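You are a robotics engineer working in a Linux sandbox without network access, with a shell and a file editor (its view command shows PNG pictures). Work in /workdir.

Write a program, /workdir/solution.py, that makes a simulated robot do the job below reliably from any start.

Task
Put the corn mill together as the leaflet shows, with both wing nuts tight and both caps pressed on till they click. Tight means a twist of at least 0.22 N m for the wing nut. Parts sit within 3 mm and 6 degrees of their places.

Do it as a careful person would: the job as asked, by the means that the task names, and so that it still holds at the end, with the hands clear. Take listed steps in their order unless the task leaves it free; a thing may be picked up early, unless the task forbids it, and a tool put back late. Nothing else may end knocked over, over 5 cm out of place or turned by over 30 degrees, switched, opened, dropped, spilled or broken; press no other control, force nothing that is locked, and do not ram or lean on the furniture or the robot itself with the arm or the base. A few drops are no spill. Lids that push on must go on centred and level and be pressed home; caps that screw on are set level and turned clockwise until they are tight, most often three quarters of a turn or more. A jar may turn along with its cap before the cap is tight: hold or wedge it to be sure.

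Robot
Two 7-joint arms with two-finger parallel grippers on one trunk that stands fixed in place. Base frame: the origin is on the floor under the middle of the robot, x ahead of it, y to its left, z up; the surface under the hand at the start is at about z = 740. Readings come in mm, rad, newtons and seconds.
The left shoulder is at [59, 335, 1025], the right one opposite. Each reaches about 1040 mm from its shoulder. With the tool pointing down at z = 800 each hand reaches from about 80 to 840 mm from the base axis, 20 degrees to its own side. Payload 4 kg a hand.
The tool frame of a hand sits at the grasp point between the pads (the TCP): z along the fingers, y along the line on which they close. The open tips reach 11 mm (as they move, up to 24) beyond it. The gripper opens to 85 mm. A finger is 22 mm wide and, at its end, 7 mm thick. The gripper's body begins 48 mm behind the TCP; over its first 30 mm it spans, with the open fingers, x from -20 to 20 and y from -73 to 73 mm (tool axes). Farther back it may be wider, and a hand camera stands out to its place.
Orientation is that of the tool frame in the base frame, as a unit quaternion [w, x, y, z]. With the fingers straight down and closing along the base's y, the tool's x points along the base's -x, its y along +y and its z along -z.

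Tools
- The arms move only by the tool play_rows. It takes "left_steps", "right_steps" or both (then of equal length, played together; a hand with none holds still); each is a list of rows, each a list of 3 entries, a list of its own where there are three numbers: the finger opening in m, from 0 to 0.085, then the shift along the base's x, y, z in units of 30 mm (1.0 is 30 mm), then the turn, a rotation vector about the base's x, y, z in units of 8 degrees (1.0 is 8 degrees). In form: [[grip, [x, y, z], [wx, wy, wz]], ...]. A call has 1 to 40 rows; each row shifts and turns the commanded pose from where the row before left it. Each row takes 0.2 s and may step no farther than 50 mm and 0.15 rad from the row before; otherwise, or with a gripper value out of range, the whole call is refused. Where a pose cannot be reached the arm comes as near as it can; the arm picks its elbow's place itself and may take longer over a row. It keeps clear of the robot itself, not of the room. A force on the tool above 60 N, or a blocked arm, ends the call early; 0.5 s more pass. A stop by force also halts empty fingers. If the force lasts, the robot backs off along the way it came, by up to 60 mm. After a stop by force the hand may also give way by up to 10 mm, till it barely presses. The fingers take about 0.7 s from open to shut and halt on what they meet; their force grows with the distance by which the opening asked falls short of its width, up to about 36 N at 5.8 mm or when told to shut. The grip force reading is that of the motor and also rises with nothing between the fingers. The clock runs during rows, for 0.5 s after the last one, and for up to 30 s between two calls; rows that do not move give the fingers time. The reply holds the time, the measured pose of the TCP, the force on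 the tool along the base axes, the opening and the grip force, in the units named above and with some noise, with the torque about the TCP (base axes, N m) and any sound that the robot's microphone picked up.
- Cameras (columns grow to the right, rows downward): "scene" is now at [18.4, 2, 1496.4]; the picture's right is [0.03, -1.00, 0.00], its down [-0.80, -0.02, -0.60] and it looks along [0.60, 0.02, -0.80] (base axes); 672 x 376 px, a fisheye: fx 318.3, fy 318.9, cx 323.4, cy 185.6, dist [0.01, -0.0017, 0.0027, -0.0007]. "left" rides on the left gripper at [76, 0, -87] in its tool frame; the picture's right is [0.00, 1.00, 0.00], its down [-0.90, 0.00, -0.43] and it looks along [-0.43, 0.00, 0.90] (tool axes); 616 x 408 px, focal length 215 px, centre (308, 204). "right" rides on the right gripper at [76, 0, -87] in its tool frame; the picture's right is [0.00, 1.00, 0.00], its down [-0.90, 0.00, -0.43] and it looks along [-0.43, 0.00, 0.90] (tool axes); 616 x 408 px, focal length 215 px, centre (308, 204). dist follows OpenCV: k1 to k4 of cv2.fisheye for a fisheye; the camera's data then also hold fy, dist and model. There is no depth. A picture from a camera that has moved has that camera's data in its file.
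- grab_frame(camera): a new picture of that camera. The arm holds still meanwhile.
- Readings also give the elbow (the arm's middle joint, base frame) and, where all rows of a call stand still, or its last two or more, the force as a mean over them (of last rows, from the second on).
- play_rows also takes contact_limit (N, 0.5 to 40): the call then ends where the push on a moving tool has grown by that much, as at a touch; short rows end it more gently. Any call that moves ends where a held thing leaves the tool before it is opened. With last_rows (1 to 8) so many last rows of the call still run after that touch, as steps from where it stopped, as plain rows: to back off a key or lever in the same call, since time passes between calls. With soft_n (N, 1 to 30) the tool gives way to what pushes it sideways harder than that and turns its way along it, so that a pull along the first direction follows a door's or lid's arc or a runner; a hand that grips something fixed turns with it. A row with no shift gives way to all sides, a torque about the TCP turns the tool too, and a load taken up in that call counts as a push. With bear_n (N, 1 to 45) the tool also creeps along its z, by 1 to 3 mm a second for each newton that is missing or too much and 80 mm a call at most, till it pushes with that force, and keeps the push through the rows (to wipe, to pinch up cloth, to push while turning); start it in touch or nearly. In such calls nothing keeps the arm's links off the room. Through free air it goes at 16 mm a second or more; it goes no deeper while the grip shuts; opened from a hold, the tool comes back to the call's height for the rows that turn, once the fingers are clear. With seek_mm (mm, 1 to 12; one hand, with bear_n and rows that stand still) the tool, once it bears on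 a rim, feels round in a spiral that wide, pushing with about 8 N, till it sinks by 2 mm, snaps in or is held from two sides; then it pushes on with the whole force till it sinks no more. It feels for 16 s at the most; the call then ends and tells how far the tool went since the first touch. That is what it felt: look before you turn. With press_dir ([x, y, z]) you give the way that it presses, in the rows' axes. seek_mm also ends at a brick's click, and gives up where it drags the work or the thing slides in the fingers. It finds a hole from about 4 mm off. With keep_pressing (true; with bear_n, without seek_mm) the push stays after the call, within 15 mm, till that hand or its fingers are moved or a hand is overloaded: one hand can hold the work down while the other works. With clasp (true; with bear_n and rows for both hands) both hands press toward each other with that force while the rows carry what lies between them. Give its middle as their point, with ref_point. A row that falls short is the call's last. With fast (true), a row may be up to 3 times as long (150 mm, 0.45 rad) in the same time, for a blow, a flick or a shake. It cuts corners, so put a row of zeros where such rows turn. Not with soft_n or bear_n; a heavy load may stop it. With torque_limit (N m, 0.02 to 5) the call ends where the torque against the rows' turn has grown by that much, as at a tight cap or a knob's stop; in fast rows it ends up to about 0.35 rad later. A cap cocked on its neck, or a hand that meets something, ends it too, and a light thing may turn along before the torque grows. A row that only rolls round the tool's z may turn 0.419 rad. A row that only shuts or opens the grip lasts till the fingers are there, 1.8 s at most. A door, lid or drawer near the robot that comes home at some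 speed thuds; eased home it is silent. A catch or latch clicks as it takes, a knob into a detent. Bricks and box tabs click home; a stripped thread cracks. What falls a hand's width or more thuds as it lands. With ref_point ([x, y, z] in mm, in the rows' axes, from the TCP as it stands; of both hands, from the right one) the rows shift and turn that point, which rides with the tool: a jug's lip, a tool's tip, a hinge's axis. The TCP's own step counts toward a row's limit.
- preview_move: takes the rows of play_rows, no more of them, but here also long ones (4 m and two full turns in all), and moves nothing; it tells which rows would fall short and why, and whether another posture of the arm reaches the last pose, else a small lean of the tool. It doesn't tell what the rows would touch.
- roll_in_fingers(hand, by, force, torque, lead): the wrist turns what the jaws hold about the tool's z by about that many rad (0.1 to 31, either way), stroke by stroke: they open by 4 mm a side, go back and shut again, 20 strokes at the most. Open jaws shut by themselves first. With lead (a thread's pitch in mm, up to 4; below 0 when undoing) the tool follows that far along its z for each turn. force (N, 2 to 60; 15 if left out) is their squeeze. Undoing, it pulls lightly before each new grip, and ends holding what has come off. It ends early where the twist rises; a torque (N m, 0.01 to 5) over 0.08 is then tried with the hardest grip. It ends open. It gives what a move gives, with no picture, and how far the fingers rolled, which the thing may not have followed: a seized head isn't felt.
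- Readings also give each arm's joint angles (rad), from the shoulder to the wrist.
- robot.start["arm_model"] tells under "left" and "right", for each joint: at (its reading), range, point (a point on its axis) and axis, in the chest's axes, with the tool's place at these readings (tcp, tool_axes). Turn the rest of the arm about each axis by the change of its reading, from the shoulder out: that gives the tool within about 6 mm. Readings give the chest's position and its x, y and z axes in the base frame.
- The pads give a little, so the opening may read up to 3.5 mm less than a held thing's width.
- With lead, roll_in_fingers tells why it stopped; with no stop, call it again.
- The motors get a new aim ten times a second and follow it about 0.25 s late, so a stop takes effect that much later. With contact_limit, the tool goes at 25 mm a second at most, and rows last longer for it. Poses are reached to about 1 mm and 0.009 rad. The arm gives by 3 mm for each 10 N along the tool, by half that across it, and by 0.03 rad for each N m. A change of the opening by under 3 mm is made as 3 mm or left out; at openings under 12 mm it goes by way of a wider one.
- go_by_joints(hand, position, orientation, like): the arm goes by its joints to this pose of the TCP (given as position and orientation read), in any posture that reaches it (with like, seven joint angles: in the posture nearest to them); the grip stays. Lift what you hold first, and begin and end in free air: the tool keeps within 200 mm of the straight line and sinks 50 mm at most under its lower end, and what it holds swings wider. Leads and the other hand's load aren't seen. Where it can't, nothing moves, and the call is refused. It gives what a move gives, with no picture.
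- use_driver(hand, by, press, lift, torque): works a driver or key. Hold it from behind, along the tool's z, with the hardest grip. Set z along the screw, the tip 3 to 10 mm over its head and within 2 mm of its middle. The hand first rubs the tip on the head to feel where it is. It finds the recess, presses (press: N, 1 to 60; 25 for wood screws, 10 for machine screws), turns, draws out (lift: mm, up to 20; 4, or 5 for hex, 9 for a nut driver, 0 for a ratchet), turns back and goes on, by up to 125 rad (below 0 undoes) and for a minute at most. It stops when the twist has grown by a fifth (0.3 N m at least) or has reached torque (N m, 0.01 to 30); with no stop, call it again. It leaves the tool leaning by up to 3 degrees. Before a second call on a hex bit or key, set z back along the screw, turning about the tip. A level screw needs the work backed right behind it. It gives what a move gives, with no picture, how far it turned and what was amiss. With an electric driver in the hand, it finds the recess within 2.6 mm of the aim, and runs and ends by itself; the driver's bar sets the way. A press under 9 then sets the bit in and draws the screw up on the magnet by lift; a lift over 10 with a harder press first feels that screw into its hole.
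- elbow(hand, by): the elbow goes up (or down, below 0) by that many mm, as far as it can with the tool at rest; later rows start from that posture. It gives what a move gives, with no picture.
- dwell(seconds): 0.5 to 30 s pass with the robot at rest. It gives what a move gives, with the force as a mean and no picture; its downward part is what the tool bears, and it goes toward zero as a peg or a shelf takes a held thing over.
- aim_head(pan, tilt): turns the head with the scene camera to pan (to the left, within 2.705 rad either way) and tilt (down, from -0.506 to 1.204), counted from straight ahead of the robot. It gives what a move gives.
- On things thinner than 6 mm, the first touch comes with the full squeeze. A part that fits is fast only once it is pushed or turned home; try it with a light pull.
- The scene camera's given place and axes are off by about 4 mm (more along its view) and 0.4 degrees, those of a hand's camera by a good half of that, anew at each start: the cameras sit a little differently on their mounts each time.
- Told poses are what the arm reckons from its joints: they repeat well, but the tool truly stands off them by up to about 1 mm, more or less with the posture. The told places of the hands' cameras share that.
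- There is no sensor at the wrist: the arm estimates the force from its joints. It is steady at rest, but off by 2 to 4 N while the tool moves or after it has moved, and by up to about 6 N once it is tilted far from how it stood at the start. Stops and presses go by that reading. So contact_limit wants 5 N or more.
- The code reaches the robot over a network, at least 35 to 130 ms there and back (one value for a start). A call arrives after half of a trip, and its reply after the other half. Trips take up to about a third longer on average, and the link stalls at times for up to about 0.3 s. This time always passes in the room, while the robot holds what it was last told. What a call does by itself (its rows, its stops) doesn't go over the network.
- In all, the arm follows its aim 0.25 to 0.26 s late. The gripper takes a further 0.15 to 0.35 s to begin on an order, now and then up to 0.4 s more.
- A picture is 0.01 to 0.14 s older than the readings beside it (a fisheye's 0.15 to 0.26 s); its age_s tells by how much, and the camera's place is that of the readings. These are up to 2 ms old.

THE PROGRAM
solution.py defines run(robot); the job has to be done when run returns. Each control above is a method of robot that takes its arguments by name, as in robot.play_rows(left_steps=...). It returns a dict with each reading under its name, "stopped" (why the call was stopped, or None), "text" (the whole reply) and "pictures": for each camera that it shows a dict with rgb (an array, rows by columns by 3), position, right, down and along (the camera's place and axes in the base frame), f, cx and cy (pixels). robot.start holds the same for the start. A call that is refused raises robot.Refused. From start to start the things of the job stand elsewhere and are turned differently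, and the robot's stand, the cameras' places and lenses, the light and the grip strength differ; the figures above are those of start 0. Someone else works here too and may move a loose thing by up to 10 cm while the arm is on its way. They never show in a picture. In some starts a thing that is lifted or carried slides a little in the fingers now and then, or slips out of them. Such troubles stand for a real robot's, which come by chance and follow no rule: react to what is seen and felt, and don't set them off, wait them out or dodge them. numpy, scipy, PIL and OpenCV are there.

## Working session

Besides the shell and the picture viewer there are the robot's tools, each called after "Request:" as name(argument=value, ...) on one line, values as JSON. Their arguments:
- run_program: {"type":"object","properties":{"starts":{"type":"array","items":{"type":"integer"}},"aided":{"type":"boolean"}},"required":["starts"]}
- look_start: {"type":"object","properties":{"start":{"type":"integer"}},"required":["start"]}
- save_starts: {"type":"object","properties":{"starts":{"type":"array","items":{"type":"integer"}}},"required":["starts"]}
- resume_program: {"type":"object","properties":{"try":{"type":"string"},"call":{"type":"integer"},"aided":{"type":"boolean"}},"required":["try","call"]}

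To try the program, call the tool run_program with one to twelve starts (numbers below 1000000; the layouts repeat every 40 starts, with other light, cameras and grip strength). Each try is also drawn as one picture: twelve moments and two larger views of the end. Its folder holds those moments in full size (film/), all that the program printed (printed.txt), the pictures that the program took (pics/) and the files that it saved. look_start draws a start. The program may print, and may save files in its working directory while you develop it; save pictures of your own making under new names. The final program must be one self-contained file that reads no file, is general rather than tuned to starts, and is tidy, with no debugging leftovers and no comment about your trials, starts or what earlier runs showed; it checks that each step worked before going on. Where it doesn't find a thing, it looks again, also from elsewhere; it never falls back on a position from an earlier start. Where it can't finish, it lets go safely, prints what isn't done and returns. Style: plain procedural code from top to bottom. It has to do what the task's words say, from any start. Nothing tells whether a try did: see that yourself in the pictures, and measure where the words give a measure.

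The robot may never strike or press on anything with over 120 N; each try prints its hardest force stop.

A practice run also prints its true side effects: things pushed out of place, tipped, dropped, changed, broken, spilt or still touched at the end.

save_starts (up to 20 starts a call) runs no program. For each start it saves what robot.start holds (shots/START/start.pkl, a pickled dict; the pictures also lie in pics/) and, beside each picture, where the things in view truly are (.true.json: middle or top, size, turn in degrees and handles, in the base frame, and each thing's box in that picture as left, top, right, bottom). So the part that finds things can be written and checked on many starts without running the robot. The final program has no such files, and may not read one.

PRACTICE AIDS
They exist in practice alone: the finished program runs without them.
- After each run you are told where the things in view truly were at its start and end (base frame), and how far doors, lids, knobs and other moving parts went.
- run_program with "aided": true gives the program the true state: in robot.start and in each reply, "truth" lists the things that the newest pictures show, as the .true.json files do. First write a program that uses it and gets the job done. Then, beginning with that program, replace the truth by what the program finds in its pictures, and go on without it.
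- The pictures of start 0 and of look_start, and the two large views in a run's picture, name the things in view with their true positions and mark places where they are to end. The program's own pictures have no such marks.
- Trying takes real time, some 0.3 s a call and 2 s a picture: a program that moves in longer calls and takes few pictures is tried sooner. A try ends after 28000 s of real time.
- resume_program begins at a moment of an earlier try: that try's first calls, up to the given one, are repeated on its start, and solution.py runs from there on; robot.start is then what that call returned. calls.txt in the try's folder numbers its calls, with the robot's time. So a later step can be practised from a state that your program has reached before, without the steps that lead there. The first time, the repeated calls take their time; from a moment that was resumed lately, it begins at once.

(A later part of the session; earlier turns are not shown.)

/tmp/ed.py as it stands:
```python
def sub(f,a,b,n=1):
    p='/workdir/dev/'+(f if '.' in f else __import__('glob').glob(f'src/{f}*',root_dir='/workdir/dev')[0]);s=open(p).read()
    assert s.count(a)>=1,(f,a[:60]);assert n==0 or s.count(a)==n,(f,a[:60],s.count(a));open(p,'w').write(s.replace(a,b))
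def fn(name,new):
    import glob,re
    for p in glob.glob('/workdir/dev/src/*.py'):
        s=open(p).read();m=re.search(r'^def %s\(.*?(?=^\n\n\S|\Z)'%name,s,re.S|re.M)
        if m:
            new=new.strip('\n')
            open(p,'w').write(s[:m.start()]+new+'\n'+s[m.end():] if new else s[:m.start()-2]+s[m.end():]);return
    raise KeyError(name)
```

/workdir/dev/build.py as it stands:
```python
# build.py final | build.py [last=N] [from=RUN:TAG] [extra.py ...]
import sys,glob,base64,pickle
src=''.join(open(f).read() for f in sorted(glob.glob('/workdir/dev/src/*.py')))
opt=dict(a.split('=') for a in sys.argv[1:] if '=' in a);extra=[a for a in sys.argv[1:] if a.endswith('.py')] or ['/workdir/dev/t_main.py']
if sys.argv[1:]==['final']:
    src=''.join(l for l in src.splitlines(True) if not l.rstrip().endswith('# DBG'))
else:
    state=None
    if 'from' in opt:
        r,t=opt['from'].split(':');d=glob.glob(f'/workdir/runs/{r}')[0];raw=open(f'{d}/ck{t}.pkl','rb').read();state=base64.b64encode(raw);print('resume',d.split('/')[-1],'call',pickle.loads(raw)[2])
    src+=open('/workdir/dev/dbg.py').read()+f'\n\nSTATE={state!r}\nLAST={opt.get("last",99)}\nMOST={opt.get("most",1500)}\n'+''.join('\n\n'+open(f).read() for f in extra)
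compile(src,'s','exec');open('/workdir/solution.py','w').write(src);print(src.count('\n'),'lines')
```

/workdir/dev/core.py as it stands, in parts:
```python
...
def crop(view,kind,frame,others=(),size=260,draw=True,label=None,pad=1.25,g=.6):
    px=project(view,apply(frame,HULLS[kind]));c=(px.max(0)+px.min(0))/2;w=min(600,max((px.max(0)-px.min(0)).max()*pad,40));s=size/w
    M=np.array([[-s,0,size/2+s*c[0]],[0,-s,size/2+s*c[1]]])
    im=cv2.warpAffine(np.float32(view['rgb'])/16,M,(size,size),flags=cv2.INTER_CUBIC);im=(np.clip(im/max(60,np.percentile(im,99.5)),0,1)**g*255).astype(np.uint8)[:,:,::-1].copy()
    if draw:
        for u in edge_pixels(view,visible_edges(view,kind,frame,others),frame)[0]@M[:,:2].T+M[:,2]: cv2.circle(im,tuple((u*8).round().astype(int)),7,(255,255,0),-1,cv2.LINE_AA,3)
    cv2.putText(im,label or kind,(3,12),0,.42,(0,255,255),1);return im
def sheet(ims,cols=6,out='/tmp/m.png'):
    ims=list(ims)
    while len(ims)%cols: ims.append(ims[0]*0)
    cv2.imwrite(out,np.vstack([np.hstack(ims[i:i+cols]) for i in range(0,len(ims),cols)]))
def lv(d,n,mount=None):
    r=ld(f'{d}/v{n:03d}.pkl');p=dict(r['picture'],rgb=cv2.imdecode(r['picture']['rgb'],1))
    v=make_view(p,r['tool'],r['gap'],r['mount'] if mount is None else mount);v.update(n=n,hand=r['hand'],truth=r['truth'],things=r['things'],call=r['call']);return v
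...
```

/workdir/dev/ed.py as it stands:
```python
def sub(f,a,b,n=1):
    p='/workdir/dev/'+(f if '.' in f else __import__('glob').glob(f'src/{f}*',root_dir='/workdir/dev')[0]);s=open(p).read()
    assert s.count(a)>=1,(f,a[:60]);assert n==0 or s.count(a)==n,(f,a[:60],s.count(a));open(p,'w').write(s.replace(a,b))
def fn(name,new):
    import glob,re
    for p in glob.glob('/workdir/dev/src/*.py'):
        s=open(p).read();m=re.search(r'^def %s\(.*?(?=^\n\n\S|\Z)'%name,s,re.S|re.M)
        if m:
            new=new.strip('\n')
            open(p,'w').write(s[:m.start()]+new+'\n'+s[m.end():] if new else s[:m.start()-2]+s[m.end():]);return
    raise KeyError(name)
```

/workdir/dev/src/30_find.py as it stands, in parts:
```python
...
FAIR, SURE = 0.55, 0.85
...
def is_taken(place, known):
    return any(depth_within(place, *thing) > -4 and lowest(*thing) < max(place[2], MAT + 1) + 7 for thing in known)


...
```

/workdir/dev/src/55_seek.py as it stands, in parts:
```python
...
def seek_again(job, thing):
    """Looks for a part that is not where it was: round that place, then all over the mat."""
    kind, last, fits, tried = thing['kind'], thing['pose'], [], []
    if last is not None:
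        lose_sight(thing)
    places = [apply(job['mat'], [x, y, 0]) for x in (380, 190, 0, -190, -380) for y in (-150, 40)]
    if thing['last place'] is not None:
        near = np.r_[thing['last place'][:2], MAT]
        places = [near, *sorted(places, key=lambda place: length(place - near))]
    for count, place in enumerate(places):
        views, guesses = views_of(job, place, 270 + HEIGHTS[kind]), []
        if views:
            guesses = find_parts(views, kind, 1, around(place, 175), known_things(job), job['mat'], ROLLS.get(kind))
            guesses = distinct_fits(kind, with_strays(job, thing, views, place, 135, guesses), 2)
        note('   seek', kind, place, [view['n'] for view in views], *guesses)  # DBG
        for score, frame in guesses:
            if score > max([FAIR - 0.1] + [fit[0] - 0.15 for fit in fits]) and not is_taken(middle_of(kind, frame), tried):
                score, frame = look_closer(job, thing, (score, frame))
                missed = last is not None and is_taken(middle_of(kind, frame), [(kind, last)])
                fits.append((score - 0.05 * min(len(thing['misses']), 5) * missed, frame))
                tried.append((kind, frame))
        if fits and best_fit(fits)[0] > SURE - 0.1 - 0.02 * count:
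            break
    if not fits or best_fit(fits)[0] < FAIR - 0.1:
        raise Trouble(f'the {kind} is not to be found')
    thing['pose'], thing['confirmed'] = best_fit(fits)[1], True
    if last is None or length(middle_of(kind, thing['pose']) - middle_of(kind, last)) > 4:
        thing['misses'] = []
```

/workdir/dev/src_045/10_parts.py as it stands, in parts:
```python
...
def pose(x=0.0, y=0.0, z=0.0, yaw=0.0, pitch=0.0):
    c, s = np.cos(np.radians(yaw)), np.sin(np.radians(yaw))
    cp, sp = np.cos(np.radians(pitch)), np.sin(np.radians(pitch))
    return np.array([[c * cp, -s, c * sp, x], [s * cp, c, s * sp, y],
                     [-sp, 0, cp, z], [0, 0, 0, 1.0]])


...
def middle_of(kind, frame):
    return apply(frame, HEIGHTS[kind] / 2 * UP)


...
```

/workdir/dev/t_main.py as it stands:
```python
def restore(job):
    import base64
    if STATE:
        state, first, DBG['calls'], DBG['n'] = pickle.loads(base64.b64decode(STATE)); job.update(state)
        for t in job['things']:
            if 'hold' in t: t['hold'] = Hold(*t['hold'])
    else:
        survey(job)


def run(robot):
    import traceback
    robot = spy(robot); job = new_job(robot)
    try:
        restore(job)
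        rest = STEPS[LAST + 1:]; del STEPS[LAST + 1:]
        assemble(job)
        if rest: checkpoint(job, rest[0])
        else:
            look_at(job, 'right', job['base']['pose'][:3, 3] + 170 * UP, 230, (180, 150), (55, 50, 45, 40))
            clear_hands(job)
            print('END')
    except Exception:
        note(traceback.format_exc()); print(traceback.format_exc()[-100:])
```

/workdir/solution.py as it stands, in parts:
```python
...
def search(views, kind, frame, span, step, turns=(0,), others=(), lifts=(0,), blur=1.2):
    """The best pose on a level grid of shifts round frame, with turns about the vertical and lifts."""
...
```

```bash
cd /workdir/dev; python3 -c "
from ed import *
sub('70','for angle in range(0, 360, 90):','for angle in range(0, 360, 60):')"; grep -n -B22 -A10 'TROUBLE no hand' ../runs/045_start133/log.txt | grep -v 'inf None\|try ' | cut -c1-170; cat > a_.py <<'E'
from core import *
ims=[]
for d in sorted(glob.glob('/workdir/runs/045_*')):
    if d.endswith('21'): continue
    n=max(int(os.path.basename(f)[1:-4]) for f in glob.glob(d+'/v*.pkl'))
    v=lv(d,n); b=v['things'][0]['pose']
    ims.append(crop(v,'base',b@pose(z=70),size=400,draw=False,label=d[-8:],pad=1.05))
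sheet(ims,4)
E
python3 a_.py
```

```text
565-   gripped crank 185 21.9 moved [0.11 0.23 0. ] held [ 0.02 0.27 28.8 ] 0.6
566-   load 186 slide -0.5 gain 0 
567-    #632 1458 r cont=9 [419.4 187.5 778.8] yaw -75.0 F [-1.4 0.2 0. ] Tz 0.22 gap 21.9 | 
584-   shove wing nut 33.21 right <671.6 -79.5 778.1 yaw -60.0 tilt 155.0> [-0.87 -0.5 -0. ]
585-    #637 1480 r cont=9 [672. -79.5 777.5] yaw 120.2 F [-1.1 -0.1 1.5] Tz 0.09 gap 0 | 
586-    #638 1482 r cont=12 [640.6 -97. 777.9] yaw 120.0 F [ 7.1 3.4 -3.3] Tz 0.22 gap 0 | 
587:TROUBLE no hand can bring the wing nut to its place 187
588-== step 14 wing nut call 640 t 1484
```

View /tmp/m.png

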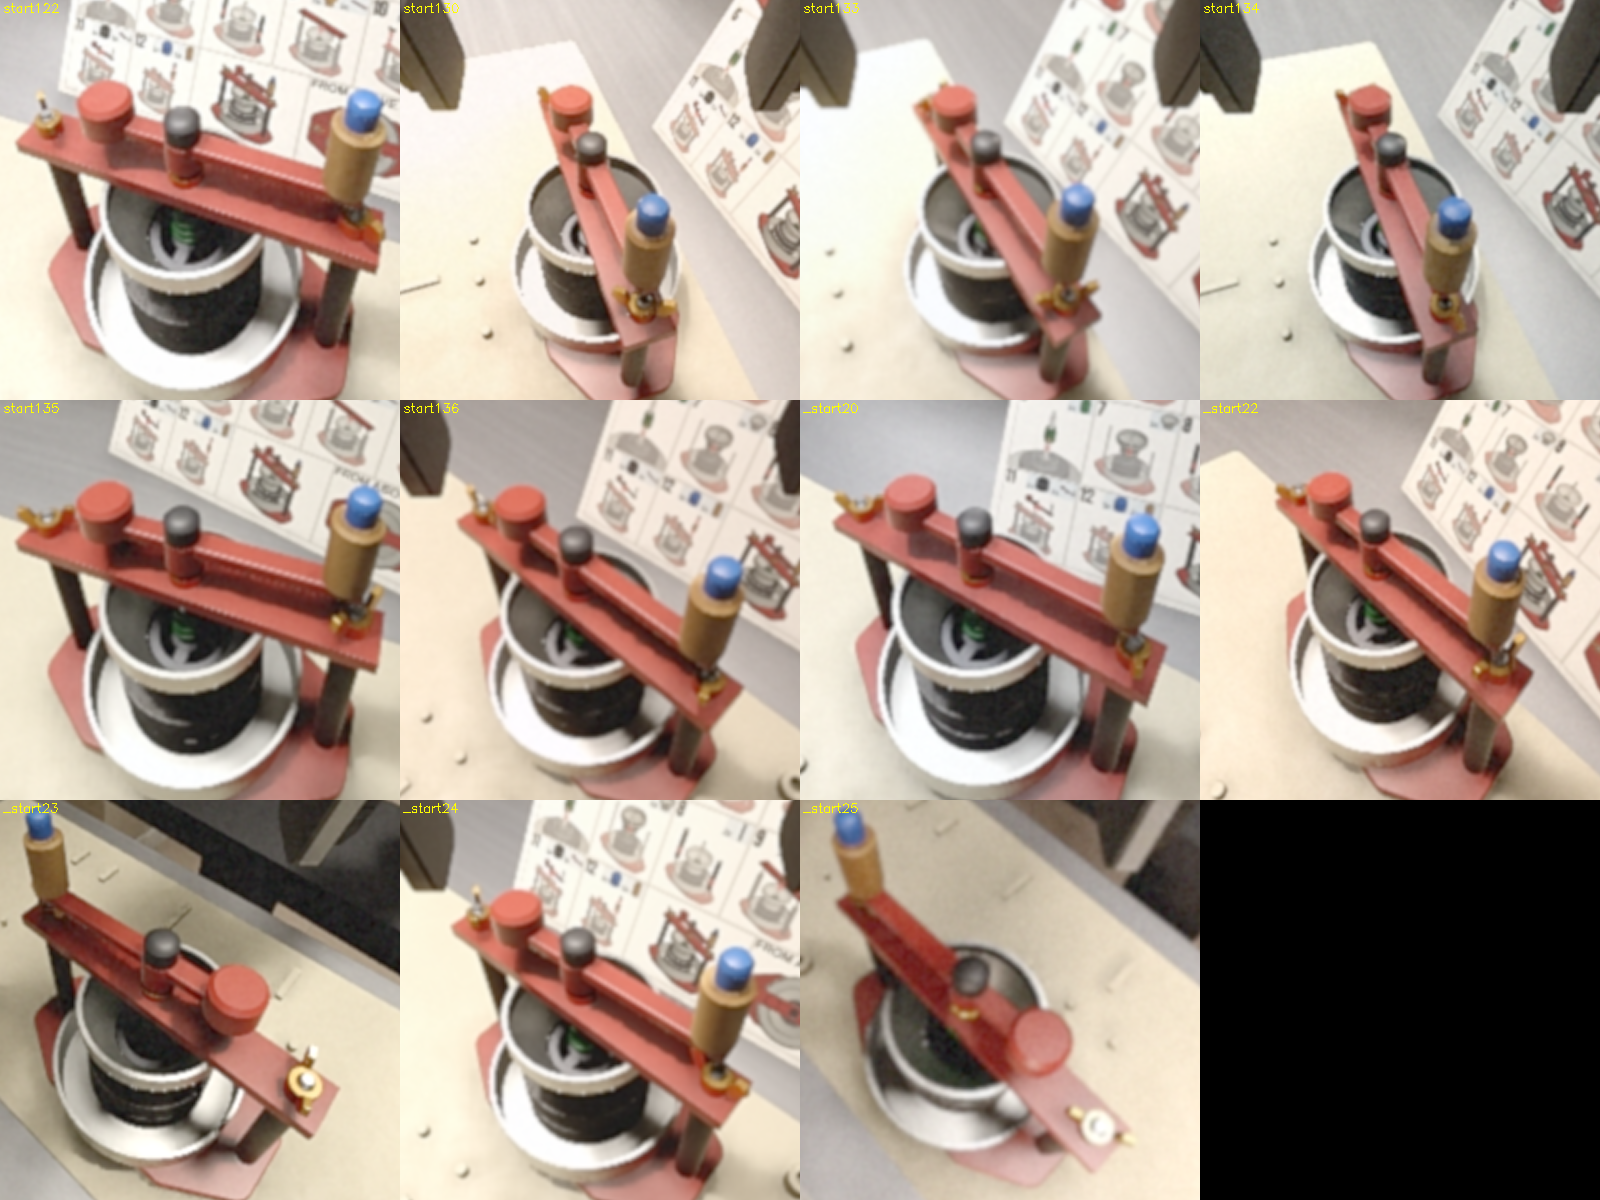

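```bash
cd /workdir/dev; python3 build.py final; cp ../solution.py /tmp/final.py; python3 build.py; cat > lint.py <<'E'
import ast,re,collections
s=open('/tmp/final.py').read();t=ast.parse(s)
loads=collections.Counter(n.id for n in ast.walk(t) if isinstance(n,ast.Name) and isinstance(n.ctx,ast.Load))
for n in t.body:
    names=[n.name] if isinstance(n,ast.FunctionDef) else [x.id for x in ast.walk(n) if isinstance(x,ast.Name) and isinstance(x.ctx,ast.Store)] if isinstance(n,ast.Assign) else [(a.asname or a.name).split('.')[0] for a in n.names] if isinstance(n,(ast.Import,ast.ImportFrom)) else []
    for x in names:
        if not loads[x] and x!='run': print('unused',x)
print([k for k,c in collections.Counter(n.name for n in t.body if isinstance(n,ast.FunctionDef)).items() if c>1])
import builtins
glob_={x.id for n in t.body if not isinstance(n,ast.FunctionDef) for x in ast.walk(n) if isinstance(x,ast.Name) and isinstance(x.ctx,ast.Store)}|{n.name for n in t.body if isinstance(n,ast.FunctionDef)}|{(a.asname or a.name) for n in t.body if isinstance(n,(ast.Import,ast.ImportFrom)) for a in n.names}|set(dir(builtins))
for f in t.body:
    if isinstance(f,ast.FunctionDef):
        st={x.id for x in ast.walk(f) if isinstance(x,ast.Name) and isinstance(x.ctx,ast.Store)}|{x.arg for x in ast.walk(f) if isinstance(x,ast.arg)}|{x.name for x in ast.walk(f) if isinstance(x,ast.ExceptHandler) and x.name}
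        lo={x.id for x in ast.walk(f) if isinstance(x,ast.Name) and isinstance(x.ctx,ast.Load)}
        if st-lo-{'_'}: print(f.name,'unused',st-lo-{'_'})
        if lo-st-glob_: print(f.name,'UNDEFINED',lo-st-glob_)
        if f.end_lineno-f.lineno>32: print(f.name,'long',f.end_lineno-f.lineno)
        if any(isinstance(x,(ast.FunctionDef,ast.ClassDef)) for x in ast.walk(f) if x is not f): print(f.name,'nested')
for i,l in enumerate(s.splitlines(),1):
    if len(l)>120: print(i,len(l),l.strip()[:70])
    if l!=l.rstrip(): print(i,'trailing')
print(re.findall(r'\n\n\n\n+.*',s), re.findall(r'[^\n]\n\n?def .*',s)[:5])
print([l for l in s.splitlines() if re.search(r'DBG|note\(|\btrial|start \d|\brun \d|earlier|print\(|open\(',l)])
E
python3 lint.py; head -24 /tmp/final.py
```

```text
2680 lines
2821 lines
[]
lose_load UNDEFINED {'Trouble'}
look_round UNDEFINED {'Trouble'}
find_base UNDEFINED {'Trouble'}
look_over UNDEFINED {'Trouble'}
seek_again UNDEFINED {'Trouble'}
set_down UNDEFINED {'Trouble'}
rearrange UNDEFINED {'Trouble'}
easiest_spin UNDEFINED {'Trouble'}
bring_over UNDEFINED {'Trouble'}
slide_on UNDEFINED {'Trouble'}
leave_on_seat UNDEFINED {'Trouble'}
easiest_slant UNDEFINED {'Trouble'}
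screw_down UNDEFINED {'Trouble'}
screw_down long 34
press_on UNDEFINED {'Trouble'}
snap_on UNDEFINED {'Trouble'}
level_crank UNDEFINED {'Trouble'}
fetch UNDEFINED {'Trouble'}
assemble UNDEFINED {'Trouble'}
clear_hands UNDEFINED {'Trouble'}
run UNDEFINED {'Trouble'}
1489 123 if score > max([FAIR - 0.1] + [fit[0] - 0.15 for fit in fits]) and not
[] ['s\n\ndef pose(x=0.0, y=0.0, z=0.0, yaw=0.0, pitch=0.0):', 's\n\ndef rod(radius, z0, z1, x=0.0, top=None):', 'e\ndef body_points(kind):', 's\n\ndef packed(image):', 'd\n\ndef things_of(job, kind):']
['        trial = turned(frame, turn * UP, middle_of(kind, frame))', '        edges = [visible_edges(view, kind, trial, others) for view in views]', '        scores = sum(edge_scores(view, shown, trial, shifts, blur) for view, shown in zip(views, edges))', '            best = (scores.max(), shifted(trial, shifts[scores.argmax()]))', '    costs = [min(strain(arm, trial), 50) + trial[2, 3] / 30', "             + max(0, 25 - clearance(cloud, trial, gap, job['loads'][hand])) ** 2 / 5 for trial in tools]", "            print(f'Trying again: {trouble}.')", "        print(f'The hands are not clear: {trouble}.')", "        print('The mill is together, both wing nuts are tight and both caps have clicked.')", '        print(f"Stopped: {trouble}. Not done: {\', \'.join(step.kind for step in STEPS[job[\'done\']:])}.")']
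"""Puts the corn mill together in the leaflet's order.

Every part has a small solid model. The models' edges are fitted to the pictures
of the hand cameras to find a part, to see how it sits in the fingers and to see
that it is home. Lengths are mm, angles degrees, poses 4 x 4 matrices.
"""
import collections
import functools
import itertools
import re

import cv2
import numpy as np
from scipy.spatial.transform import Rotation

cv2.setNumThreads(1)

TABLE, MAT = 740.0, 750.0
UP = np.array([0.0, 0.0, 1.0])


# ---------------------------------------------------------------- poses

def pose(x=0.0, y=0.0, z=0.0, yaw=0.0, pitch=0.0):
```

```bash
cd /workdir/dev; cat > a_.py <<'E'
from ed import *
sub('55','''            if score > max([FAIR - 0.1] + [fit[0] - 0.15 for fit in fits]) and not is_taken(middle_of(kind, frame), tried):
''','''            least = max([FAIR - 0.1] + [fit[0] - 0.15 for fit in fits])
            if score > least and not is_taken(middle_of(kind, frame), tried):
''')
E
python3 a_.py; python3 build.py; cp -r src src_048; df -h /workdir | tail -1
```

```text
2822 lines
/dev/vda        252G   14G   68G  17% /
```

Request:
run_program(starts=[160,161,163,164,165,166,167,168,169,171,172,181])

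```text
start 160: the program ran to its end; ended at 1734 s after 708 calls; force stops 0; side effects: none; picture: runs/048_start160/film.png
truly, at the start (base frame, mm): corn mill base middle [671.0, 63.0, 832.0], turned -86.0 degrees; masa pan middle [670.0, 478.0, 768.0], turned 22.0 degrees; furrowed bed stone middle [695.0, 262.0, 769.0], turned -86.0 degrees; bronze bush middle [577.0, 116.0, 760.0], turned 92.0 degrees; bronze bush middle [574.0, 76.0, 760.0], turned 81.0 degrees; steel spindle middle [733.0, -103.0, 822.0], turned -86.0 degrees; runner stone middle [502.0, 435.0, 769.0], turned 15.0 degrees; feed worm middle [561.0, 176.0, 765.0], turned -114.0 degrees; corn hopper middle [480.0, 277.0, 780.0], turned -142.0 degrees; spacer tube middle [737.0, -163.0, 811.0], turned -86.0 degrees; spacer tube middle [740.0, -218.0, 811.0], turned -86.0 degrees; bridge bar middle [503.0, 31.0, 762.0], turned -86.0 degrees; washer middle [515.0, -148.0, 758.0], turned -86.0 degrees; washer middle [518.0, -198.0, 758.0], turned -86.0 degrees; crank arm middle [658.0, -192.0, 788.0], turned -86.0 degrees; wooden crank grip middle [736.0, -309.0, 772.0], turned 32.0 degrees
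truly, at the end (base frame, mm): corn mill base middle [671.0, 63.0, 832.0], turned -86.0 degrees; masa pan middle [672.0, 63.0, 784.0], turned 21.0 degrees; furrowed bed stone middle [671.0, 63.0, 793.0], turned -90.0 degrees; bronze bush middle [671.0, 63.0, 896.0], turned 51.0 degrees; bronze bush middle [671.0, 63.0, 810.0], turned 152.0 degrees; steel spindle middle [670.0, 63.0, 870.0], turned -81.0 degrees; runner stone middle [670.0, 63.0, 817.0], turned 99.0 degrees; feed worm middle [671.0, 63.0, 852.0], turned -177.0 degrees; corn hopper middle [671.0, 64.0, 852.0], turned -137.0 degrees; spacer tube middle [678.0, -35.0, 827.0], turned -84.0 degrees; spacer tube middle [664.0, 161.0, 827.0], turned -132.0 degrees; bridge bar middle [671.0, 62.0, 893.0], turned -86.0 degrees; washer middle [678.0, -35.0, 899.0], turned -97.0 degrees; washer middle [664.0, 161.0, 899.0], turned -95.0 degrees; crank arm middle [658.0, -192.0, 788.0], turned -86.0 degrees; wooden crank grip middle [502.0, 192.0, 772.0], turned 48.0 degrees
Trying again: the wing nut slipped out of the fingers.
Trying again: no hand can bring the wing nut to its place.
Trying again: no hand can bring the wing nut to its place.
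Trying again: no hand can bring the wing nut to its place.
Trying again: no hand can bring the wing nut to its place.
 the {thing['kind']} to its place")
<run_path>.Trouble: no hand can bring the wing nut to its place

start 161: the program ran to its end; ended at 1464 s after 733 calls; force stops 0; side effects: none; picture: runs/048_start161/film.png
truly, at the start (base frame, mm): corn mill base middle [504.0, 4.0, 832.0], turned -96.0 degrees; masa pan middle [536.0, 395.0, 768.0], turned 77.0 degrees; furrowed bed stone middle [559.0, 210.0, 769.0], turned -60.0 degrees; bronze bush middle [403.0, 100.0, 760.0], turned -96.0 degrees; bronze bush middle [398.0, 50.0, 760.0], turned -96.0 degrees; steel spindle middle [536.0, -170.0, 822.0], turned -96.0 degrees; runner stone middle [366.0, 332.0, 769.0], turned 81.0 degrees; feed worm middle [392.0, -4.0, 765.0], turned -96.0 degrees; corn hopper middle [404.0, 206.0, 780.0], turned -96.0 degrees; spacer tube middle [530.0, -230.0, 811.0], turned -96.0 degrees; spacer tube middle [525.0, -284.0, 811.0], turned -96.0 degrees; bridge bar middle [333.0, 2.0, 762.0], turned -96.0 degrees; washer middle [314.0, -177.0, 758.0], turned -96.0 degrees; washer middle [309.0, -227.0, 758.0], turned -96.0 degrees; crank arm middle [448.0, -244.0, 788.0], turned -96.0 degrees; wooden crank grip middle [320.0, -336.0, 772.0], turned 177.0 degrees
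truly, at the end (base frame, mm): corn mill base middle [504.0, 5.0, 832.0], turned -96.0 degrees; masa pan middle [505.0, 4.0, 784.0], turned 79.0 degrees; furrowed bed stone middle [504.0, 5.0, 793.0], turned -3.0 degrees; bronze bush middle [504.0, 4.0, 896.0], turned -93.0 degrees; runner stone middle [504.0, 5.0, 817.0], turned 175.0 degrees; feed worm middle [504.0, 5.0, 852.0], turned -80.0 degrees; corn hopper middle [504.0, 5.0, 852.0], turned -94.0 degrees; spacer tube middle [514.0, 102.0, 827.0], turned -112.0 degrees; spacer tube middle [494.0, -92.0, 827.0], turned -97.0 degrees; bridge bar middle [503.0, 5.0, 893.0], turned -96.0 degrees; crank arm middle [502.0, -13.0, 948.0], turned -95.0 degrees; wooden crank grip middle [496.0, -84.0, 954.0], turned -168.0 degrees; wing nut middle [514.0, 102.0, 909.0], turned -74.0 degrees; wing nut middle [494.0, -93.0, 909.0], turned 170.0 degrees; black spindle cap middle [504.0, 4.0, 940.0], turned -178.0 degrees; blue grip cap middle [496.0, -85.0, 984.0], turned 41.0 degrees
Trying again: the bridge slipped out of the fingers.
Trying again: the blue cap does not click.
END

start 163: the program ran to its end; ended at 2104 s after 977 calls; force stops 0; side effects: none; picture: runs/048_start163/film.png
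truly, at the start (base frame, mm): corn mill base middle [642.0, 62.0, 832.0], turned -89.0 degrees; masa pan middle [718.0, 418.0, 768.0], turned 76.0 degrees; furrowed bed stone middle [677.0, 260.0, 769.0], turned -89.0 degrees; bronze bush middle [541.0, 155.0, 760.0], turned -40.0 degrees; bronze bush middle [532.0, 95.0, 760.0], turned -89.0 degrees; steel spindle middle [695.0, -107.0, 822.0], turned -89.0 degrees; runner stone middle [459.0, 429.0, 769.0], turned 77.0 degrees; feed worm middle [533.0, 40.0, 765.0], turned -89.0 degrees; corn hopper middle [481.0, 284.0, 780.0], turned -94.0 degrees; spacer tube middle [696.0, -167.0, 811.0], turned -89.0 degrees; spacer tube middle [697.0, -222.0, 811.0], turned -89.0 degrees; bridge bar middle [473.0, 39.0, 762.0], turned -89.0 degrees; washer middle [476.0, -141.0, 758.0], turned -89.0 degrees; washer middle [476.0, -191.0, 758.0], turned -89.0 degrees; crank arm middle [616.0, -191.0, 788.0], turned -89.0 degrees; wooden crank grip middle [563.0, -307.0, 772.0], turned 81.0 degrees
truly, at the end (base frame, mm): corn mill base middle [643.0, 62.0, 832.0], turned -89.0 degrees; masa pan middle [642.0, 61.0, 784.0], turned 74.0 degrees; furrowed bed stone middle [643.0, 62.0, 793.0], turned -86.0 degrees; runner stone middle [644.0, 62.0, 817.0], turned -89.0 degrees; feed worm middle [644.0, 62.0, 852.0], turned -73.0 degrees; corn hopper middle [644.0, 62.0, 852.0], turned -106.0 degrees; spacer tube middle [642.0, 160.0, 827.0], turned -104.0 degrees; spacer tube middle [644.0, -35.0, 827.0], turned -88.0 degrees; bridge bar middle [643.0, 63.0, 893.0], turned -89.0 degrees; crank arm middle [645.0, 43.0, 947.0], turned -88.0 degrees; wooden crank grip middle [647.0, -29.0, 952.0], turned 42.0 degrees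; wing nut middle [644.0, -36.0, 909.0], turned -109.0 degrees; wing nut middle [642.0, 160.0, 909.0], turned -156.0 degrees; black spindle cap middle [644.0, 61.0, 941.0], turned 67.0 degrees
Trying again: the blue cap is not on its seat.
Trying again: the blue cap is not on its seat.
END

start 164: the program ran to its end; ended at 1966 s after 946 calls; force stops 0; side effects: none; picture: runs/048_start164/film.png
truly, at the start (base frame, mm): corn mill base middle [463.0, 149.0, 832.0], turned -87.0 degrees; masa pan middle [477.0, 553.0, 768.0], turned -90.0 degrees; furrowed bed stone middle [467.0, 337.0, 769.0], turned 88.0 degrees; bronze bush middle [349.0, 228.0, 760.0], turned -87.0 degrees; bronze bush middle [351.0, 178.0, 760.0], turned -87.0 degrees; steel spindle middle [522.0, -18.0, 822.0], turned -87.0 degrees; runner stone middle [247.0, 471.0, 769.0], turned -169.0 degrees; feed worm middle [354.0, 123.0, 765.0], turned -87.0 degrees; corn hopper middle [291.0, 331.0, 780.0], turned 60.0 degrees; spacer tube middle [525.0, -78.0, 811.0], turned -87.0 degrees; spacer tube middle [528.0, -133.0, 811.0], turned -87.0 degrees; bridge bar middle [294.0, 120.0, 762.0], turned -87.0 degrees; crank arm middle [446.0, -105.0, 788.0], turned -87.0 degrees; wooden crank grip middle [591.0, -180.0, 762.0], turned -48.0 degrees; wing nut middle [523.0, -238.0, 760.0], turned 8.0 degrees; wing nut middle [391.0, -251.0, 760.0], turned -142.0 degrees
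truly, at the end (base frame, mm): corn mill base middle [463.0, 149.0, 832.0], turned -87.0 degrees; masa pan middle [464.0, 149.0, 784.0], turned -119.0 degrees; furrowed bed stone middle [463.0, 149.0, 793.0], turned 0.0 degrees; bronze bush middle [463.0, 150.0, 810.0], turned -93.0 degrees; bronze bush middle [462.0, 150.0, 896.0], turned 3.0 degrees; runner stone middle [463.0, 150.0, 817.0], turned -177.0 degrees; feed worm middle [463.0, 150.0, 852.0], turned -72.0 degrees; corn hopper middle [464.0, 149.0, 852.0], turned 61.0 degrees; spacer tube middle [458.0, 247.0, 827.0], turned -74.0 degrees; spacer tube middle [467.0, 52.0, 827.0], turned -90.0 degrees; bridge bar middle [463.0, 150.0, 893.0], turned -88.0 degrees; crank arm middle [463.0, 132.0, 947.0], turned -87.0 degrees; wooden crank grip middle [467.0, 59.0, 953.0], turned -32.0 degrees; wing nut middle [468.0, 51.0, 909.0], turned -18.0 degrees; wing nut middle [458.0, 247.0, 909.0], turned 67.0 degrees; black spindle cap middle [463.0, 150.0, 940.0], turned 115.0 degrees
Trying again: the runner stone slipped out of the fingers.
Trying again: the bridge slipped out of the fingers.
Trying again: the bush slipped out of the fingers.
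Trying again: the wing nut slipped out of the fingers.
Trying again: the wing nut slipped out of the fingers.
Trying again: the wing nut slipped out of the fingers.
END

start 165: the program ran to its end; ended at 1576 s after 851 calls; force stops 0; side effects: none; picture: runs/048_start165/film.png
truly, at the start (base frame, mm): corn mill base middle [584.0, 99.0, 832.0], turned -90.0 degrees; masa pan middle [602.0, 503.0, 768.0], turned 44.0 degrees; furrowed bed stone middle [633.0, 286.0, 769.0], turned -9.0 degrees; bronze bush middle [477.0, 204.0, 760.0], turned -139.0 degrees; bronze bush middle [474.0, 134.0, 760.0], turned -90.0 degrees; steel spindle middle [634.0, -72.0, 822.0], turned -90.0 degrees; runner stone middle [411.0, 454.0, 769.0], turned 127.0 degrees; feed worm middle [474.0, 79.0, 765.0], turned -90.0 degrees; corn hopper middle [464.0, 289.0, 780.0], turned -90.0 degrees; spacer tube middle [634.0, -132.0, 811.0], turned -90.0 degrees; spacer tube middle [633.0, -187.0, 811.0], turned -90.0 degrees; bridge bar middle [414.0, 79.0, 762.0], turned -90.0 degrees; washer middle [414.0, -101.0, 758.0], turned -90.0 degrees; washer middle [414.0, -151.0, 758.0], turned -90.0 degrees; crank arm middle [493.0, -319.0, 788.0], turned -4.0 degrees; wooden crank grip middle [528.0, -269.0, 772.0], turned -107.0 degrees
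truly, at the end (base frame, mm): corn mill base middle [584.0, 99.0, 832.0], turned -90.0 degrees; masa pan middle [585.0, 99.0, 784.0], turned 48.0 degrees; furrowed bed stone middle [584.0, 99.0, 793.0], turned 3.0 degrees; bronze bush middle [474.0, 134.0, 760.0], turned -90.0 degrees; steel spindle middle [605.0, 339.0, 756.0], turned -90.0 degrees; runner stone middle [411.0, 454.0, 769.0], turned 127.0 degrees; feed worm middle [474.0, 79.0, 765.0], turned -90.0 degrees; corn hopper middle [464.0, 289.0, 780.0], turned -90.0 degrees; spacer tube middle [634.0, -131.0, 811.0], turned -90.0 degrees; spacer tube middle [633.0, -186.0, 811.0], turned -90.0 degrees; bridge bar middle [414.0, 79.0, 762.0], turned -90.0 degrees; washer middle [414.0, -101.0, 758.0], turned -90.0 degrees; washer middle [413.0, -151.0, 758.0], turned -90.0 degrees; crank arm middle [493.0, -319.0, 788.0], turned -4.0 degrees; wooden crank grip middle [528.0, -269.0, 772.0], turned -107.0 degrees; black spindle cap middle [483.0, -63.0, 758.0], turned 73.0 degrees
Trying again: the spindle does not go down.
Trying again: the spindle could not be picked up.
Trying again: the spindle slipped out of the fingers.
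Trying again: the spindle slipped out of the fingers.
Trying again: the spindle slipped out of the fingers.
e(f'the {step.kind} could not be picked up')
<run_path>.Trouble: the spindle could not be picked up

start 166: the program ran to its end; ended at 1654 s after 769 calls; force stops 0; side effects: none; picture: runs/048_start166/film.png
truly, at the start (base frame, mm): corn mill base middle [496.0, 91.0, 832.0], turned -88.0 degrees; masa pan middle [493.0, 460.0, 768.0], turned 173.0 degrees; furrowed bed stone middle [554.0, 294.0, 769.0], turned 81.0 degrees; bronze bush middle [389.0, 54.0, 761.0], turned -177.0 degrees; bronze bush middle [452.0, 242.0, 760.0], turned 25.0 degrees; steel spindle middle [553.0, -76.0, 822.0], turned -88.0 degrees; runner stone middle [284.0, 399.0, 769.0], turned 179.0 degrees; feed worm middle [411.0, 260.0, 765.0], turned 88.0 degrees; corn hopper middle [293.0, 249.0, 780.0], turned 100.0 degrees; spacer tube middle [555.0, -136.0, 811.0], turned -88.0 degrees; spacer tube middle [558.0, -191.0, 811.0], turned -88.0 degrees; bridge bar middle [327.0, 64.0, 762.0], turned -88.0 degrees; washer middle [334.0, -116.0, 758.0], turned -88.0 degrees; washer middle [336.0, -166.0, 758.0], turned -88.0 degrees; crank arm middle [476.0, -163.0, 788.0], turned -88.0 degrees; wooden crank grip middle [402.0, -227.0, 772.0], turned 56.0 degrees
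truly, at the end (base frame, mm): corn mill base middle [495.0, 91.0, 832.0], turned -88.0 degrees; masa pan middle [496.0, 91.0, 784.0], turned 170.0 degrees; furrowed bed stone middle [496.0, 91.0, 793.0], turned 92.0 degrees; steel spindle middle [495.0, 91.0, 870.0], turned -87.0 degrees; runner stone middle [495.0, 91.0, 817.0], turned 3.0 degrees; feed worm middle [495.0, 91.0, 852.0], turned 122.0 degrees; corn hopper middle [496.0, 91.0, 852.0], turned 95.0 degrees; spacer tube middle [492.0, 189.0, 827.0], turned -100.0 degrees; spacer tube middle [499.0, -6.0, 827.0], turned -85.0 degrees; bridge bar middle [495.0, 92.0, 893.0], turned -88.0 degrees; washer middle [492.0, 189.0, 899.0], turned -76.0 degrees; crank arm middle [496.0, 73.0, 947.0], turned -87.0 degrees; wooden crank grip middle [499.0, 1.0, 953.0], turned 58.0 degrees; wing nut middle [499.0, -7.0, 909.0], turned 55.0 degrees; wing nut middle [491.0, 189.0, 909.0], turned -45.0 degrees; black spindle cap middle [495.0, 91.0, 941.0], turned -99.0 degrees
Trying again: the runner stone does not go down.
END

start 167: the program ran to its end; ended at 1416 s after 679 calls; force stops 0; side effects: none; picture: runs/048_start167/film.png
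truly, at the start (base frame, mm): corn mill base middle [526.0, 87.0, 832.0], turned -94.0 degrees; masa pan middle [621.0, 442.0, 768.0], turned -70.0 degrees; furrowed bed stone middle [578.0, 281.0, 769.0], turned -94.0 degrees; bronze bush middle [422.0, 180.0, 760.0], turned -94.0 degrees; bronze bush middle [440.0, 139.0, 760.0], turned 18.0 degrees; steel spindle middle [563.0, -86.0, 822.0], turned -94.0 degrees; runner stone middle [393.0, 459.0, 769.0], turned -177.0 degrees; feed worm middle [414.0, 75.0, 765.0], turned -94.0 degrees; corn hopper middle [379.0, 288.0, 780.0], turned 53.0 degrees; spacer tube middle [558.0, -146.0, 811.0], turned -94.0 degrees; spacer tube middle [554.0, -201.0, 811.0], turned -94.0 degrees; bridge bar middle [355.0, 80.0, 762.0], turned -94.0 degrees; washer middle [341.0, -100.0, 758.0], turned -94.0 degrees; washer middle [337.0, -150.0, 758.0], turned -94.0 degrees; crank arm middle [444.0, -354.0, 788.0], turned -115.0 degrees; wooden crank grip middle [404.0, -239.0, 772.0], turned -63.0 degrees
truly, at the end (base frame, mm): corn mill base middle [526.0, 87.0, 832.0], turned -94.0 degrees; masa pan middle [526.0, 87.0, 784.0], turned -76.0 degrees; furrowed bed stone middle [526.0, 87.0, 793.0], turned -91.0 degrees; bronze bush middle [526.0, 88.0, 896.0], turned -94.0 degrees; bronze bush middle [526.0, 88.0, 810.0], turned 10.0 degrees; steel spindle middle [526.0, 88.0, 870.0], turned -93.0 degrees; runner stone middle [526.0, 88.0, 817.0], turned 86.0 degrees; feed worm middle [526.0, 88.0, 852.0], turned -93.0 degrees; corn hopper middle [527.0, 87.0, 852.0], turned -74.0 degrees; spacer tube middle [533.0, 185.0, 827.0], turned -94.0 degrees; spacer tube middle [519.0, -11.0, 827.0], turned -94.0 degrees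; bridge bar middle [526.0, 88.0, 893.0], turned -94.0 degrees; crank arm middle [524.0, 70.0, 948.0], turned -93.0 degrees; wooden crank grip middle [520.0, -2.0, 953.0], turned -62.0 degrees; wing nut middle [518.0, -11.0, 909.0], turned -112.0 degrees; wing nut middle [533.0, 185.0, 909.0], turned 158.0 degrees
END

start 168: the program ran to its end; ended at 1400 s after 692 calls; force stops 0; side effects: none; picture: runs/048_start168/film.png
truly, at the start (base frame, mm): corn mill base middle [604.0, 162.0, 832.0], turned 102.0 degrees; masa pan middle [558.0, 575.0, 768.0], turned -117.0 degrees; furrowed bed stone middle [572.0, 384.0, 769.0], turned -119.0 degrees; bronze bush middle [448.0, 238.0, 760.0], turned -87.0 degrees; bronze bush middle [451.0, 188.0, 760.0], turned -87.0 degrees; steel spindle middle [621.0, -8.0, 822.0], turned -87.0 degrees; runner stone middle [389.0, 481.0, 769.0], turned -87.0 degrees; feed worm middle [453.0, 113.0, 765.0], turned -113.0 degrees; corn hopper middle [359.0, 346.0, 780.0], turned -5.0 degrees; spacer tube middle [624.0, -68.0, 811.0], turned -87.0 degrees; spacer tube middle [626.0, -123.0, 811.0], turned -87.0 degrees; bridge bar middle [393.0, 130.0, 762.0], turned -87.0 degrees; washer middle [403.0, -49.0, 758.0], turned -87.0 degrees; washer middle [405.0, -99.0, 758.0], turned -87.0 degrees; crank arm middle [477.0, -253.0, 788.0], turned 94.0 degrees; wooden crank grip middle [561.0, -195.0, 772.0], turned 5.0 degrees
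truly, at the end (base frame, mm): corn mill base middle [604.0, 162.0, 832.0], turned 102.0 degrees; masa pan middle [603.0, 162.0, 784.0], turned -112.0 degrees; furrowed bed stone middle [604.0, 162.0, 793.0], turned -74.0 degrees; bronze bush middle [604.0, 162.0, 896.0], turned -92.0 degrees; runner stone middle [604.0, 162.0, 817.0], turned 13.0 degrees; feed worm middle [604.0, 162.0, 852.0], turned -171.0 degrees; corn hopper middle [603.0, 162.0, 852.0], turned -81.0 degrees; spacer tube middle [584.0, 258.0, 827.0], turned -95.0 degrees; spacer tube middle [625.0, 66.0, 827.0], turned -80.0 degrees; bridge bar middle [604.0, 162.0, 893.0], turned -78.0 degrees; crank arm middle [608.0, 144.0, 947.0], turned -77.0 degrees; wooden crank grip middle [623.0, 75.0, 953.0], turned 2.0 degrees; wing nut middle [625.0, 66.0, 909.0], turned 125.0 degrees; wing nut middle [584.0, 258.0, 909.0], turned -54.0 degrees; black spindle cap middle [604.0, 162.0, 941.0], turned -177.0 degrees; blue grip cap middle [624.0, 74.0, 984.0], turned 49.0 degrees
END

start 169: the program ran to its end; ended at 1423 s after 677 calls; force stops 0; side effects: none; picture: runs/048_start169/film.png
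truly, at the start (base frame, mm): corn mill base middle [483.0, 94.0, 832.0], turned -89.0 degrees; masa pan middle [547.0, 497.0, 768.0], turned 152.0 degrees; furrowed bed stone middle [519.0, 291.0, 769.0], turned -89.0 degrees; bronze bush middle [372.0, 178.0, 760.0], turned -89.0 degrees; bronze bush middle [426.0, 246.0, 760.0], turned -172.0 degrees; steel spindle middle [535.0, -75.0, 822.0], turned -89.0 degrees; runner stone middle [325.0, 466.0, 769.0], turned 10.0 degrees; feed worm middle [374.0, 73.0, 765.0], turned -89.0 degrees; corn hopper middle [318.0, 278.0, 780.0], turned -54.0 degrees; spacer tube middle [536.0, -135.0, 811.0], turned -89.0 degrees; spacer tube middle [537.0, -190.0, 811.0], turned -89.0 degrees; bridge bar middle [314.0, 72.0, 762.0], turned -89.0 degrees; washer middle [316.0, -108.0, 758.0], turned -89.0 degrees; washer middle [316.0, -158.0, 758.0], turned -89.0 degrees; crank arm middle [456.0, -159.0, 788.0], turned -89.0 degrees; wooden crank grip middle [567.0, -228.0, 772.0], turned -96.0 degrees
truly, at the end (base frame, mm): corn mill base middle [483.0, 94.0, 832.0], turned -89.0 degrees; masa pan middle [484.0, 93.0, 784.0], turned 109.0 degrees; furrowed bed stone middle [484.0, 94.0, 793.0], turned -87.0 degrees; bronze bush middle [483.0, 94.0, 896.0], turned -87.0 degrees; bronze bush middle [483.0, 95.0, 810.0], turned -177.0 degrees; runner stone middle [483.0, 95.0, 817.0], turned -87.0 degrees; feed worm middle [483.0, 95.0, 852.0], turned -120.0 degrees; corn hopper middle [482.0, 94.0, 852.0], turned -97.0 degrees; spacer tube middle [483.0, 192.0, 827.0], turned -104.0 degrees; spacer tube middle [485.0, -4.0, 827.0], turned -88.0 degrees; bridge bar middle [483.0, 95.0, 893.0], turned -89.0 degrees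; crank arm middle [484.0, 77.0, 948.0], turned -87.0 degrees; wooden crank grip middle [487.0, 5.0, 954.0], turned -110.0 degrees; wing nut middle [485.0, -4.0, 909.0], turned 148.0 degrees; wing nut middle [482.0, 192.0, 909.0], turned 87.0 degrees; black spindle cap middle [483.0, 95.0, 940.0], turned 34.0 degrees
END

start 171: the program ran to its end; ended at 1504 s after 708 calls; force stops 0; side effects: none; picture: runs/048_start171/film.png
truly, at the start (base frame, mm): corn mill base middle [556.0, 190.0, 832.0], turned -84.0 degrees; masa pan middle [570.0, 603.0, 768.0], turned -136.0 degrees; furrowed bed stone middle [573.0, 390.0, 769.0], turned -84.0 degrees; bronze bush middle [438.0, 263.0, 760.0], turned -84.0 degrees; bronze bush middle [443.0, 213.0, 760.0], turned -84.0 degrees; steel spindle middle [623.0, 26.0, 822.0], turned -84.0 degrees; runner stone middle [329.0, 587.0, 769.0], turned -3.0 degrees; feed worm middle [449.0, 158.0, 765.0], turned -84.0 degrees; corn hopper middle [332.0, 338.0, 780.0], turned -3.0 degrees; spacer tube middle [630.0, -34.0, 811.0], turned -84.0 degrees; spacer tube middle [635.0, -89.0, 811.0], turned -84.0 degrees; bridge bar middle [389.0, 152.0, 762.0], turned -84.0 degrees; washer middle [408.0, -27.0, 758.0], turned -84.0 degrees; washer middle [413.0, -77.0, 758.0], turned -84.0 degrees; crank arm middle [553.0, -65.0, 788.0], turned -84.0 degrees; wooden crank grip middle [511.0, -147.0, 772.0], turned -36.0 degrees
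truly, at the end (base frame, mm): corn mill base middle [556.0, 189.0, 832.0], turned -84.0 degrees; masa pan middle [555.0, 189.0, 784.0], turned 177.0 degrees; furrowed bed stone middle [556.0, 189.0, 793.0], turned -84.0 degrees; bronze bush middle [555.0, 189.0, 896.0], turned -69.0 degrees; runner stone middle [555.0, 189.0, 817.0], turned -173.0 degrees; feed worm middle [556.0, 189.0, 853.0], turned -82.0 degrees; corn hopper middle [556.0, 189.0, 852.0], turned -27.0 degrees; spacer tube middle [546.0, 287.0, 827.0], turned -88.0 degrees; spacer tube middle [566.0, 92.0, 827.0], turned -83.0 degrees; bridge bar middle [556.0, 189.0, 893.0], turned -84.0 degrees; crank arm middle [557.0, 171.0, 947.0], turned -83.0 degrees; wooden crank grip middle [567.0, 99.0, 953.0], turned -33.0 degrees; wing nut middle [546.0, 287.0, 909.0], turned 20.0 degrees; wing nut middle [566.0, 92.0, 909.0], turned 57.0 degrees; black spindle cap middle [556.0, 188.0, 941.0], turned 84.0 degrees; blue grip cap middle [566.0, 99.0, 983.0], turned -131.0 degrees
Trying again: the runner stone does not go down.
END

start 172: the program ran to its end; ended at 1405 s after 691 calls; force stops 0; side effects: none; picture: runs/048_start172/film.png
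truly, at the start (base frame, mm): corn mill base middle [499.0, -9.0, 832.0], turned -92.0 degrees; masa pan middle [543.0, 362.0, 768.0], turned -31.0 degrees; furrowed bed stone middle [529.0, 182.0, 769.0], turned -9.0 degrees; bronze bush middle [392.0, 79.0, 760.0], turned -92.0 degrees; bronze bush middle [390.0, 29.0, 760.0], turned -92.0 degrees; steel spindle middle [544.0, -181.0, 822.0], turned -92.0 degrees; runner stone middle [366.0, 412.0, 769.0], turned -106.0 degrees; feed worm middle [385.0, -42.0, 765.0], turned -72.0 degrees; corn hopper middle [385.0, 184.0, 780.0], turned -92.0 degrees; spacer tube middle [542.0, -241.0, 811.0], turned -92.0 degrees; spacer tube middle [540.0, -296.0, 811.0], turned -92.0 degrees; bridge bar middle [329.0, -24.0, 762.0], turned -92.0 degrees; washer middle [323.0, -204.0, 758.0], turned -92.0 degrees; washer middle [321.0, -254.0, 758.0], turned -92.0 degrees; crank arm middle [455.0, -276.0, 788.0], turned -104.0 degrees; wooden crank grip middle [405.0, -389.0, 772.0], turned -105.0 degrees
truly, at the end (base frame, mm): corn mill base middle [500.0, -9.0, 832.0], turned -92.0 degrees; masa pan middle [500.0, -10.0, 784.0], turned -76.0 degrees; furrowed bed stone middle [500.0, -9.0, 793.0], turned 1.0 degrees; bronze bush middle [499.0, -9.0, 896.0], turned -92.0 degrees; runner stone middle [499.0, -9.0, 817.0], turned 178.0 degrees; feed worm middle [499.0, -9.0, 852.0], turned -77.0 degrees; corn hopper middle [499.0, -8.0, 852.0], turned -142.0 degrees; spacer tube middle [503.0, 88.0, 827.0], turned -78.0 degrees; spacer tube middle [496.0, -108.0, 827.0], turned -94.0 degrees; bridge bar middle [500.0, -9.0, 893.0], turned -92.0 degrees; crank arm middle [499.0, -27.0, 948.0], turned -92.0 degrees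; wooden crank grip middle [497.0, -98.0, 953.0], turned -119.0 degrees; wing nut middle [503.0, 89.0, 909.0], turned 137.0 degrees; wing nut middle [496.0, -107.0, 909.0], turned 163.0 degrees; black spindle cap middle [499.0, -9.0, 941.0], turned -125.0 degrees; blue grip cap middle [497.0, -99.0, 984.0], turned -177.0 degrees
END

start 181: the program ran to its end; ended at 1723 s after 796 calls; force stops 0; side effects: none; picture: runs/048_start181/film.png
truly, at the start (base frame, mm): corn mill base middle [581.0, 21.0, 832.0], turned -90.0 degrees; masa pan middle [659.0, 390.0, 768.0], turned 22.0 degrees; furrowed bed stone middle [619.0, 218.0, 769.0], turned -90.0 degrees; bronze bush middle [494.0, 192.0, 760.0], turned 156.0 degrees; bronze bush middle [471.0, 56.0, 760.0], turned -90.0 degrees; steel spindle middle [630.0, -149.0, 822.0], turned -90.0 degrees; runner stone middle [473.0, 436.0, 769.0], turned 15.0 degrees; feed worm middle [471.0, 1.0, 765.0], turned -90.0 degrees; corn hopper middle [380.0, 216.0, 780.0], turned 54.0 degrees; spacer tube middle [630.0, -209.0, 811.0], turned -90.0 degrees; spacer tube middle [630.0, -264.0, 811.0], turned -90.0 degrees; bridge bar middle [411.0, 1.0, 762.0], turned -90.0 degrees; washer middle [410.0, -179.0, 758.0], turned -90.0 degrees; washer middle [410.0, -229.0, 758.0], turned -90.0 degrees; crank arm middle [446.0, -404.0, 788.0], turned 179.0 degrees; wooden crank grip middle [713.0, -267.0, 752.0], turned -90.0 degrees
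truly, at the end (base frame, mm): corn mill base middle [581.0, 21.0, 832.0], turned -90.0 degrees; masa pan middle [581.0, 21.0, 784.0], turned 41.0 degrees; furrowed bed stone middle [581.0, 21.0, 793.0], turned -87.0 degrees; bronze bush middle [581.0, 21.0, 896.0], turned -165.0 degrees; steel spindle middle [581.0, 21.0, 870.0], turned -89.0 degrees; runner stone middle [581.0, 22.0, 817.0], turned -89.0 degrees; feed worm middle [581.0, 22.0, 852.0], turned -104.0 degrees; corn hopper middle [580.0, 21.0, 852.0], turned 6.0 degrees; spacer tube middle [580.0, -76.0, 827.0], turned -91.0 degrees; spacer tube middle [581.0, 120.0, 827.0], turned -106.0 degrees; bridge bar middle [581.0, 22.0, 893.0], turned -91.0 degrees; crank arm middle [581.0, 3.0, 947.0], turned -89.0 degrees; wooden crank grip middle [583.0, -69.0, 953.0], turned 134.0 degrees; wing nut middle [580.0, -77.0, 909.0], turned -105.0 degrees; wing nut middle [581.0, 119.0, 909.0], turned -38.0 degrees; black spindle cap middle [580.0, 21.0, 941.0], turned 149.0 degrees
Trying again: the bush slipped out of the fingers.
Trying again: the wing nut slipped out of the fingers.
END
```

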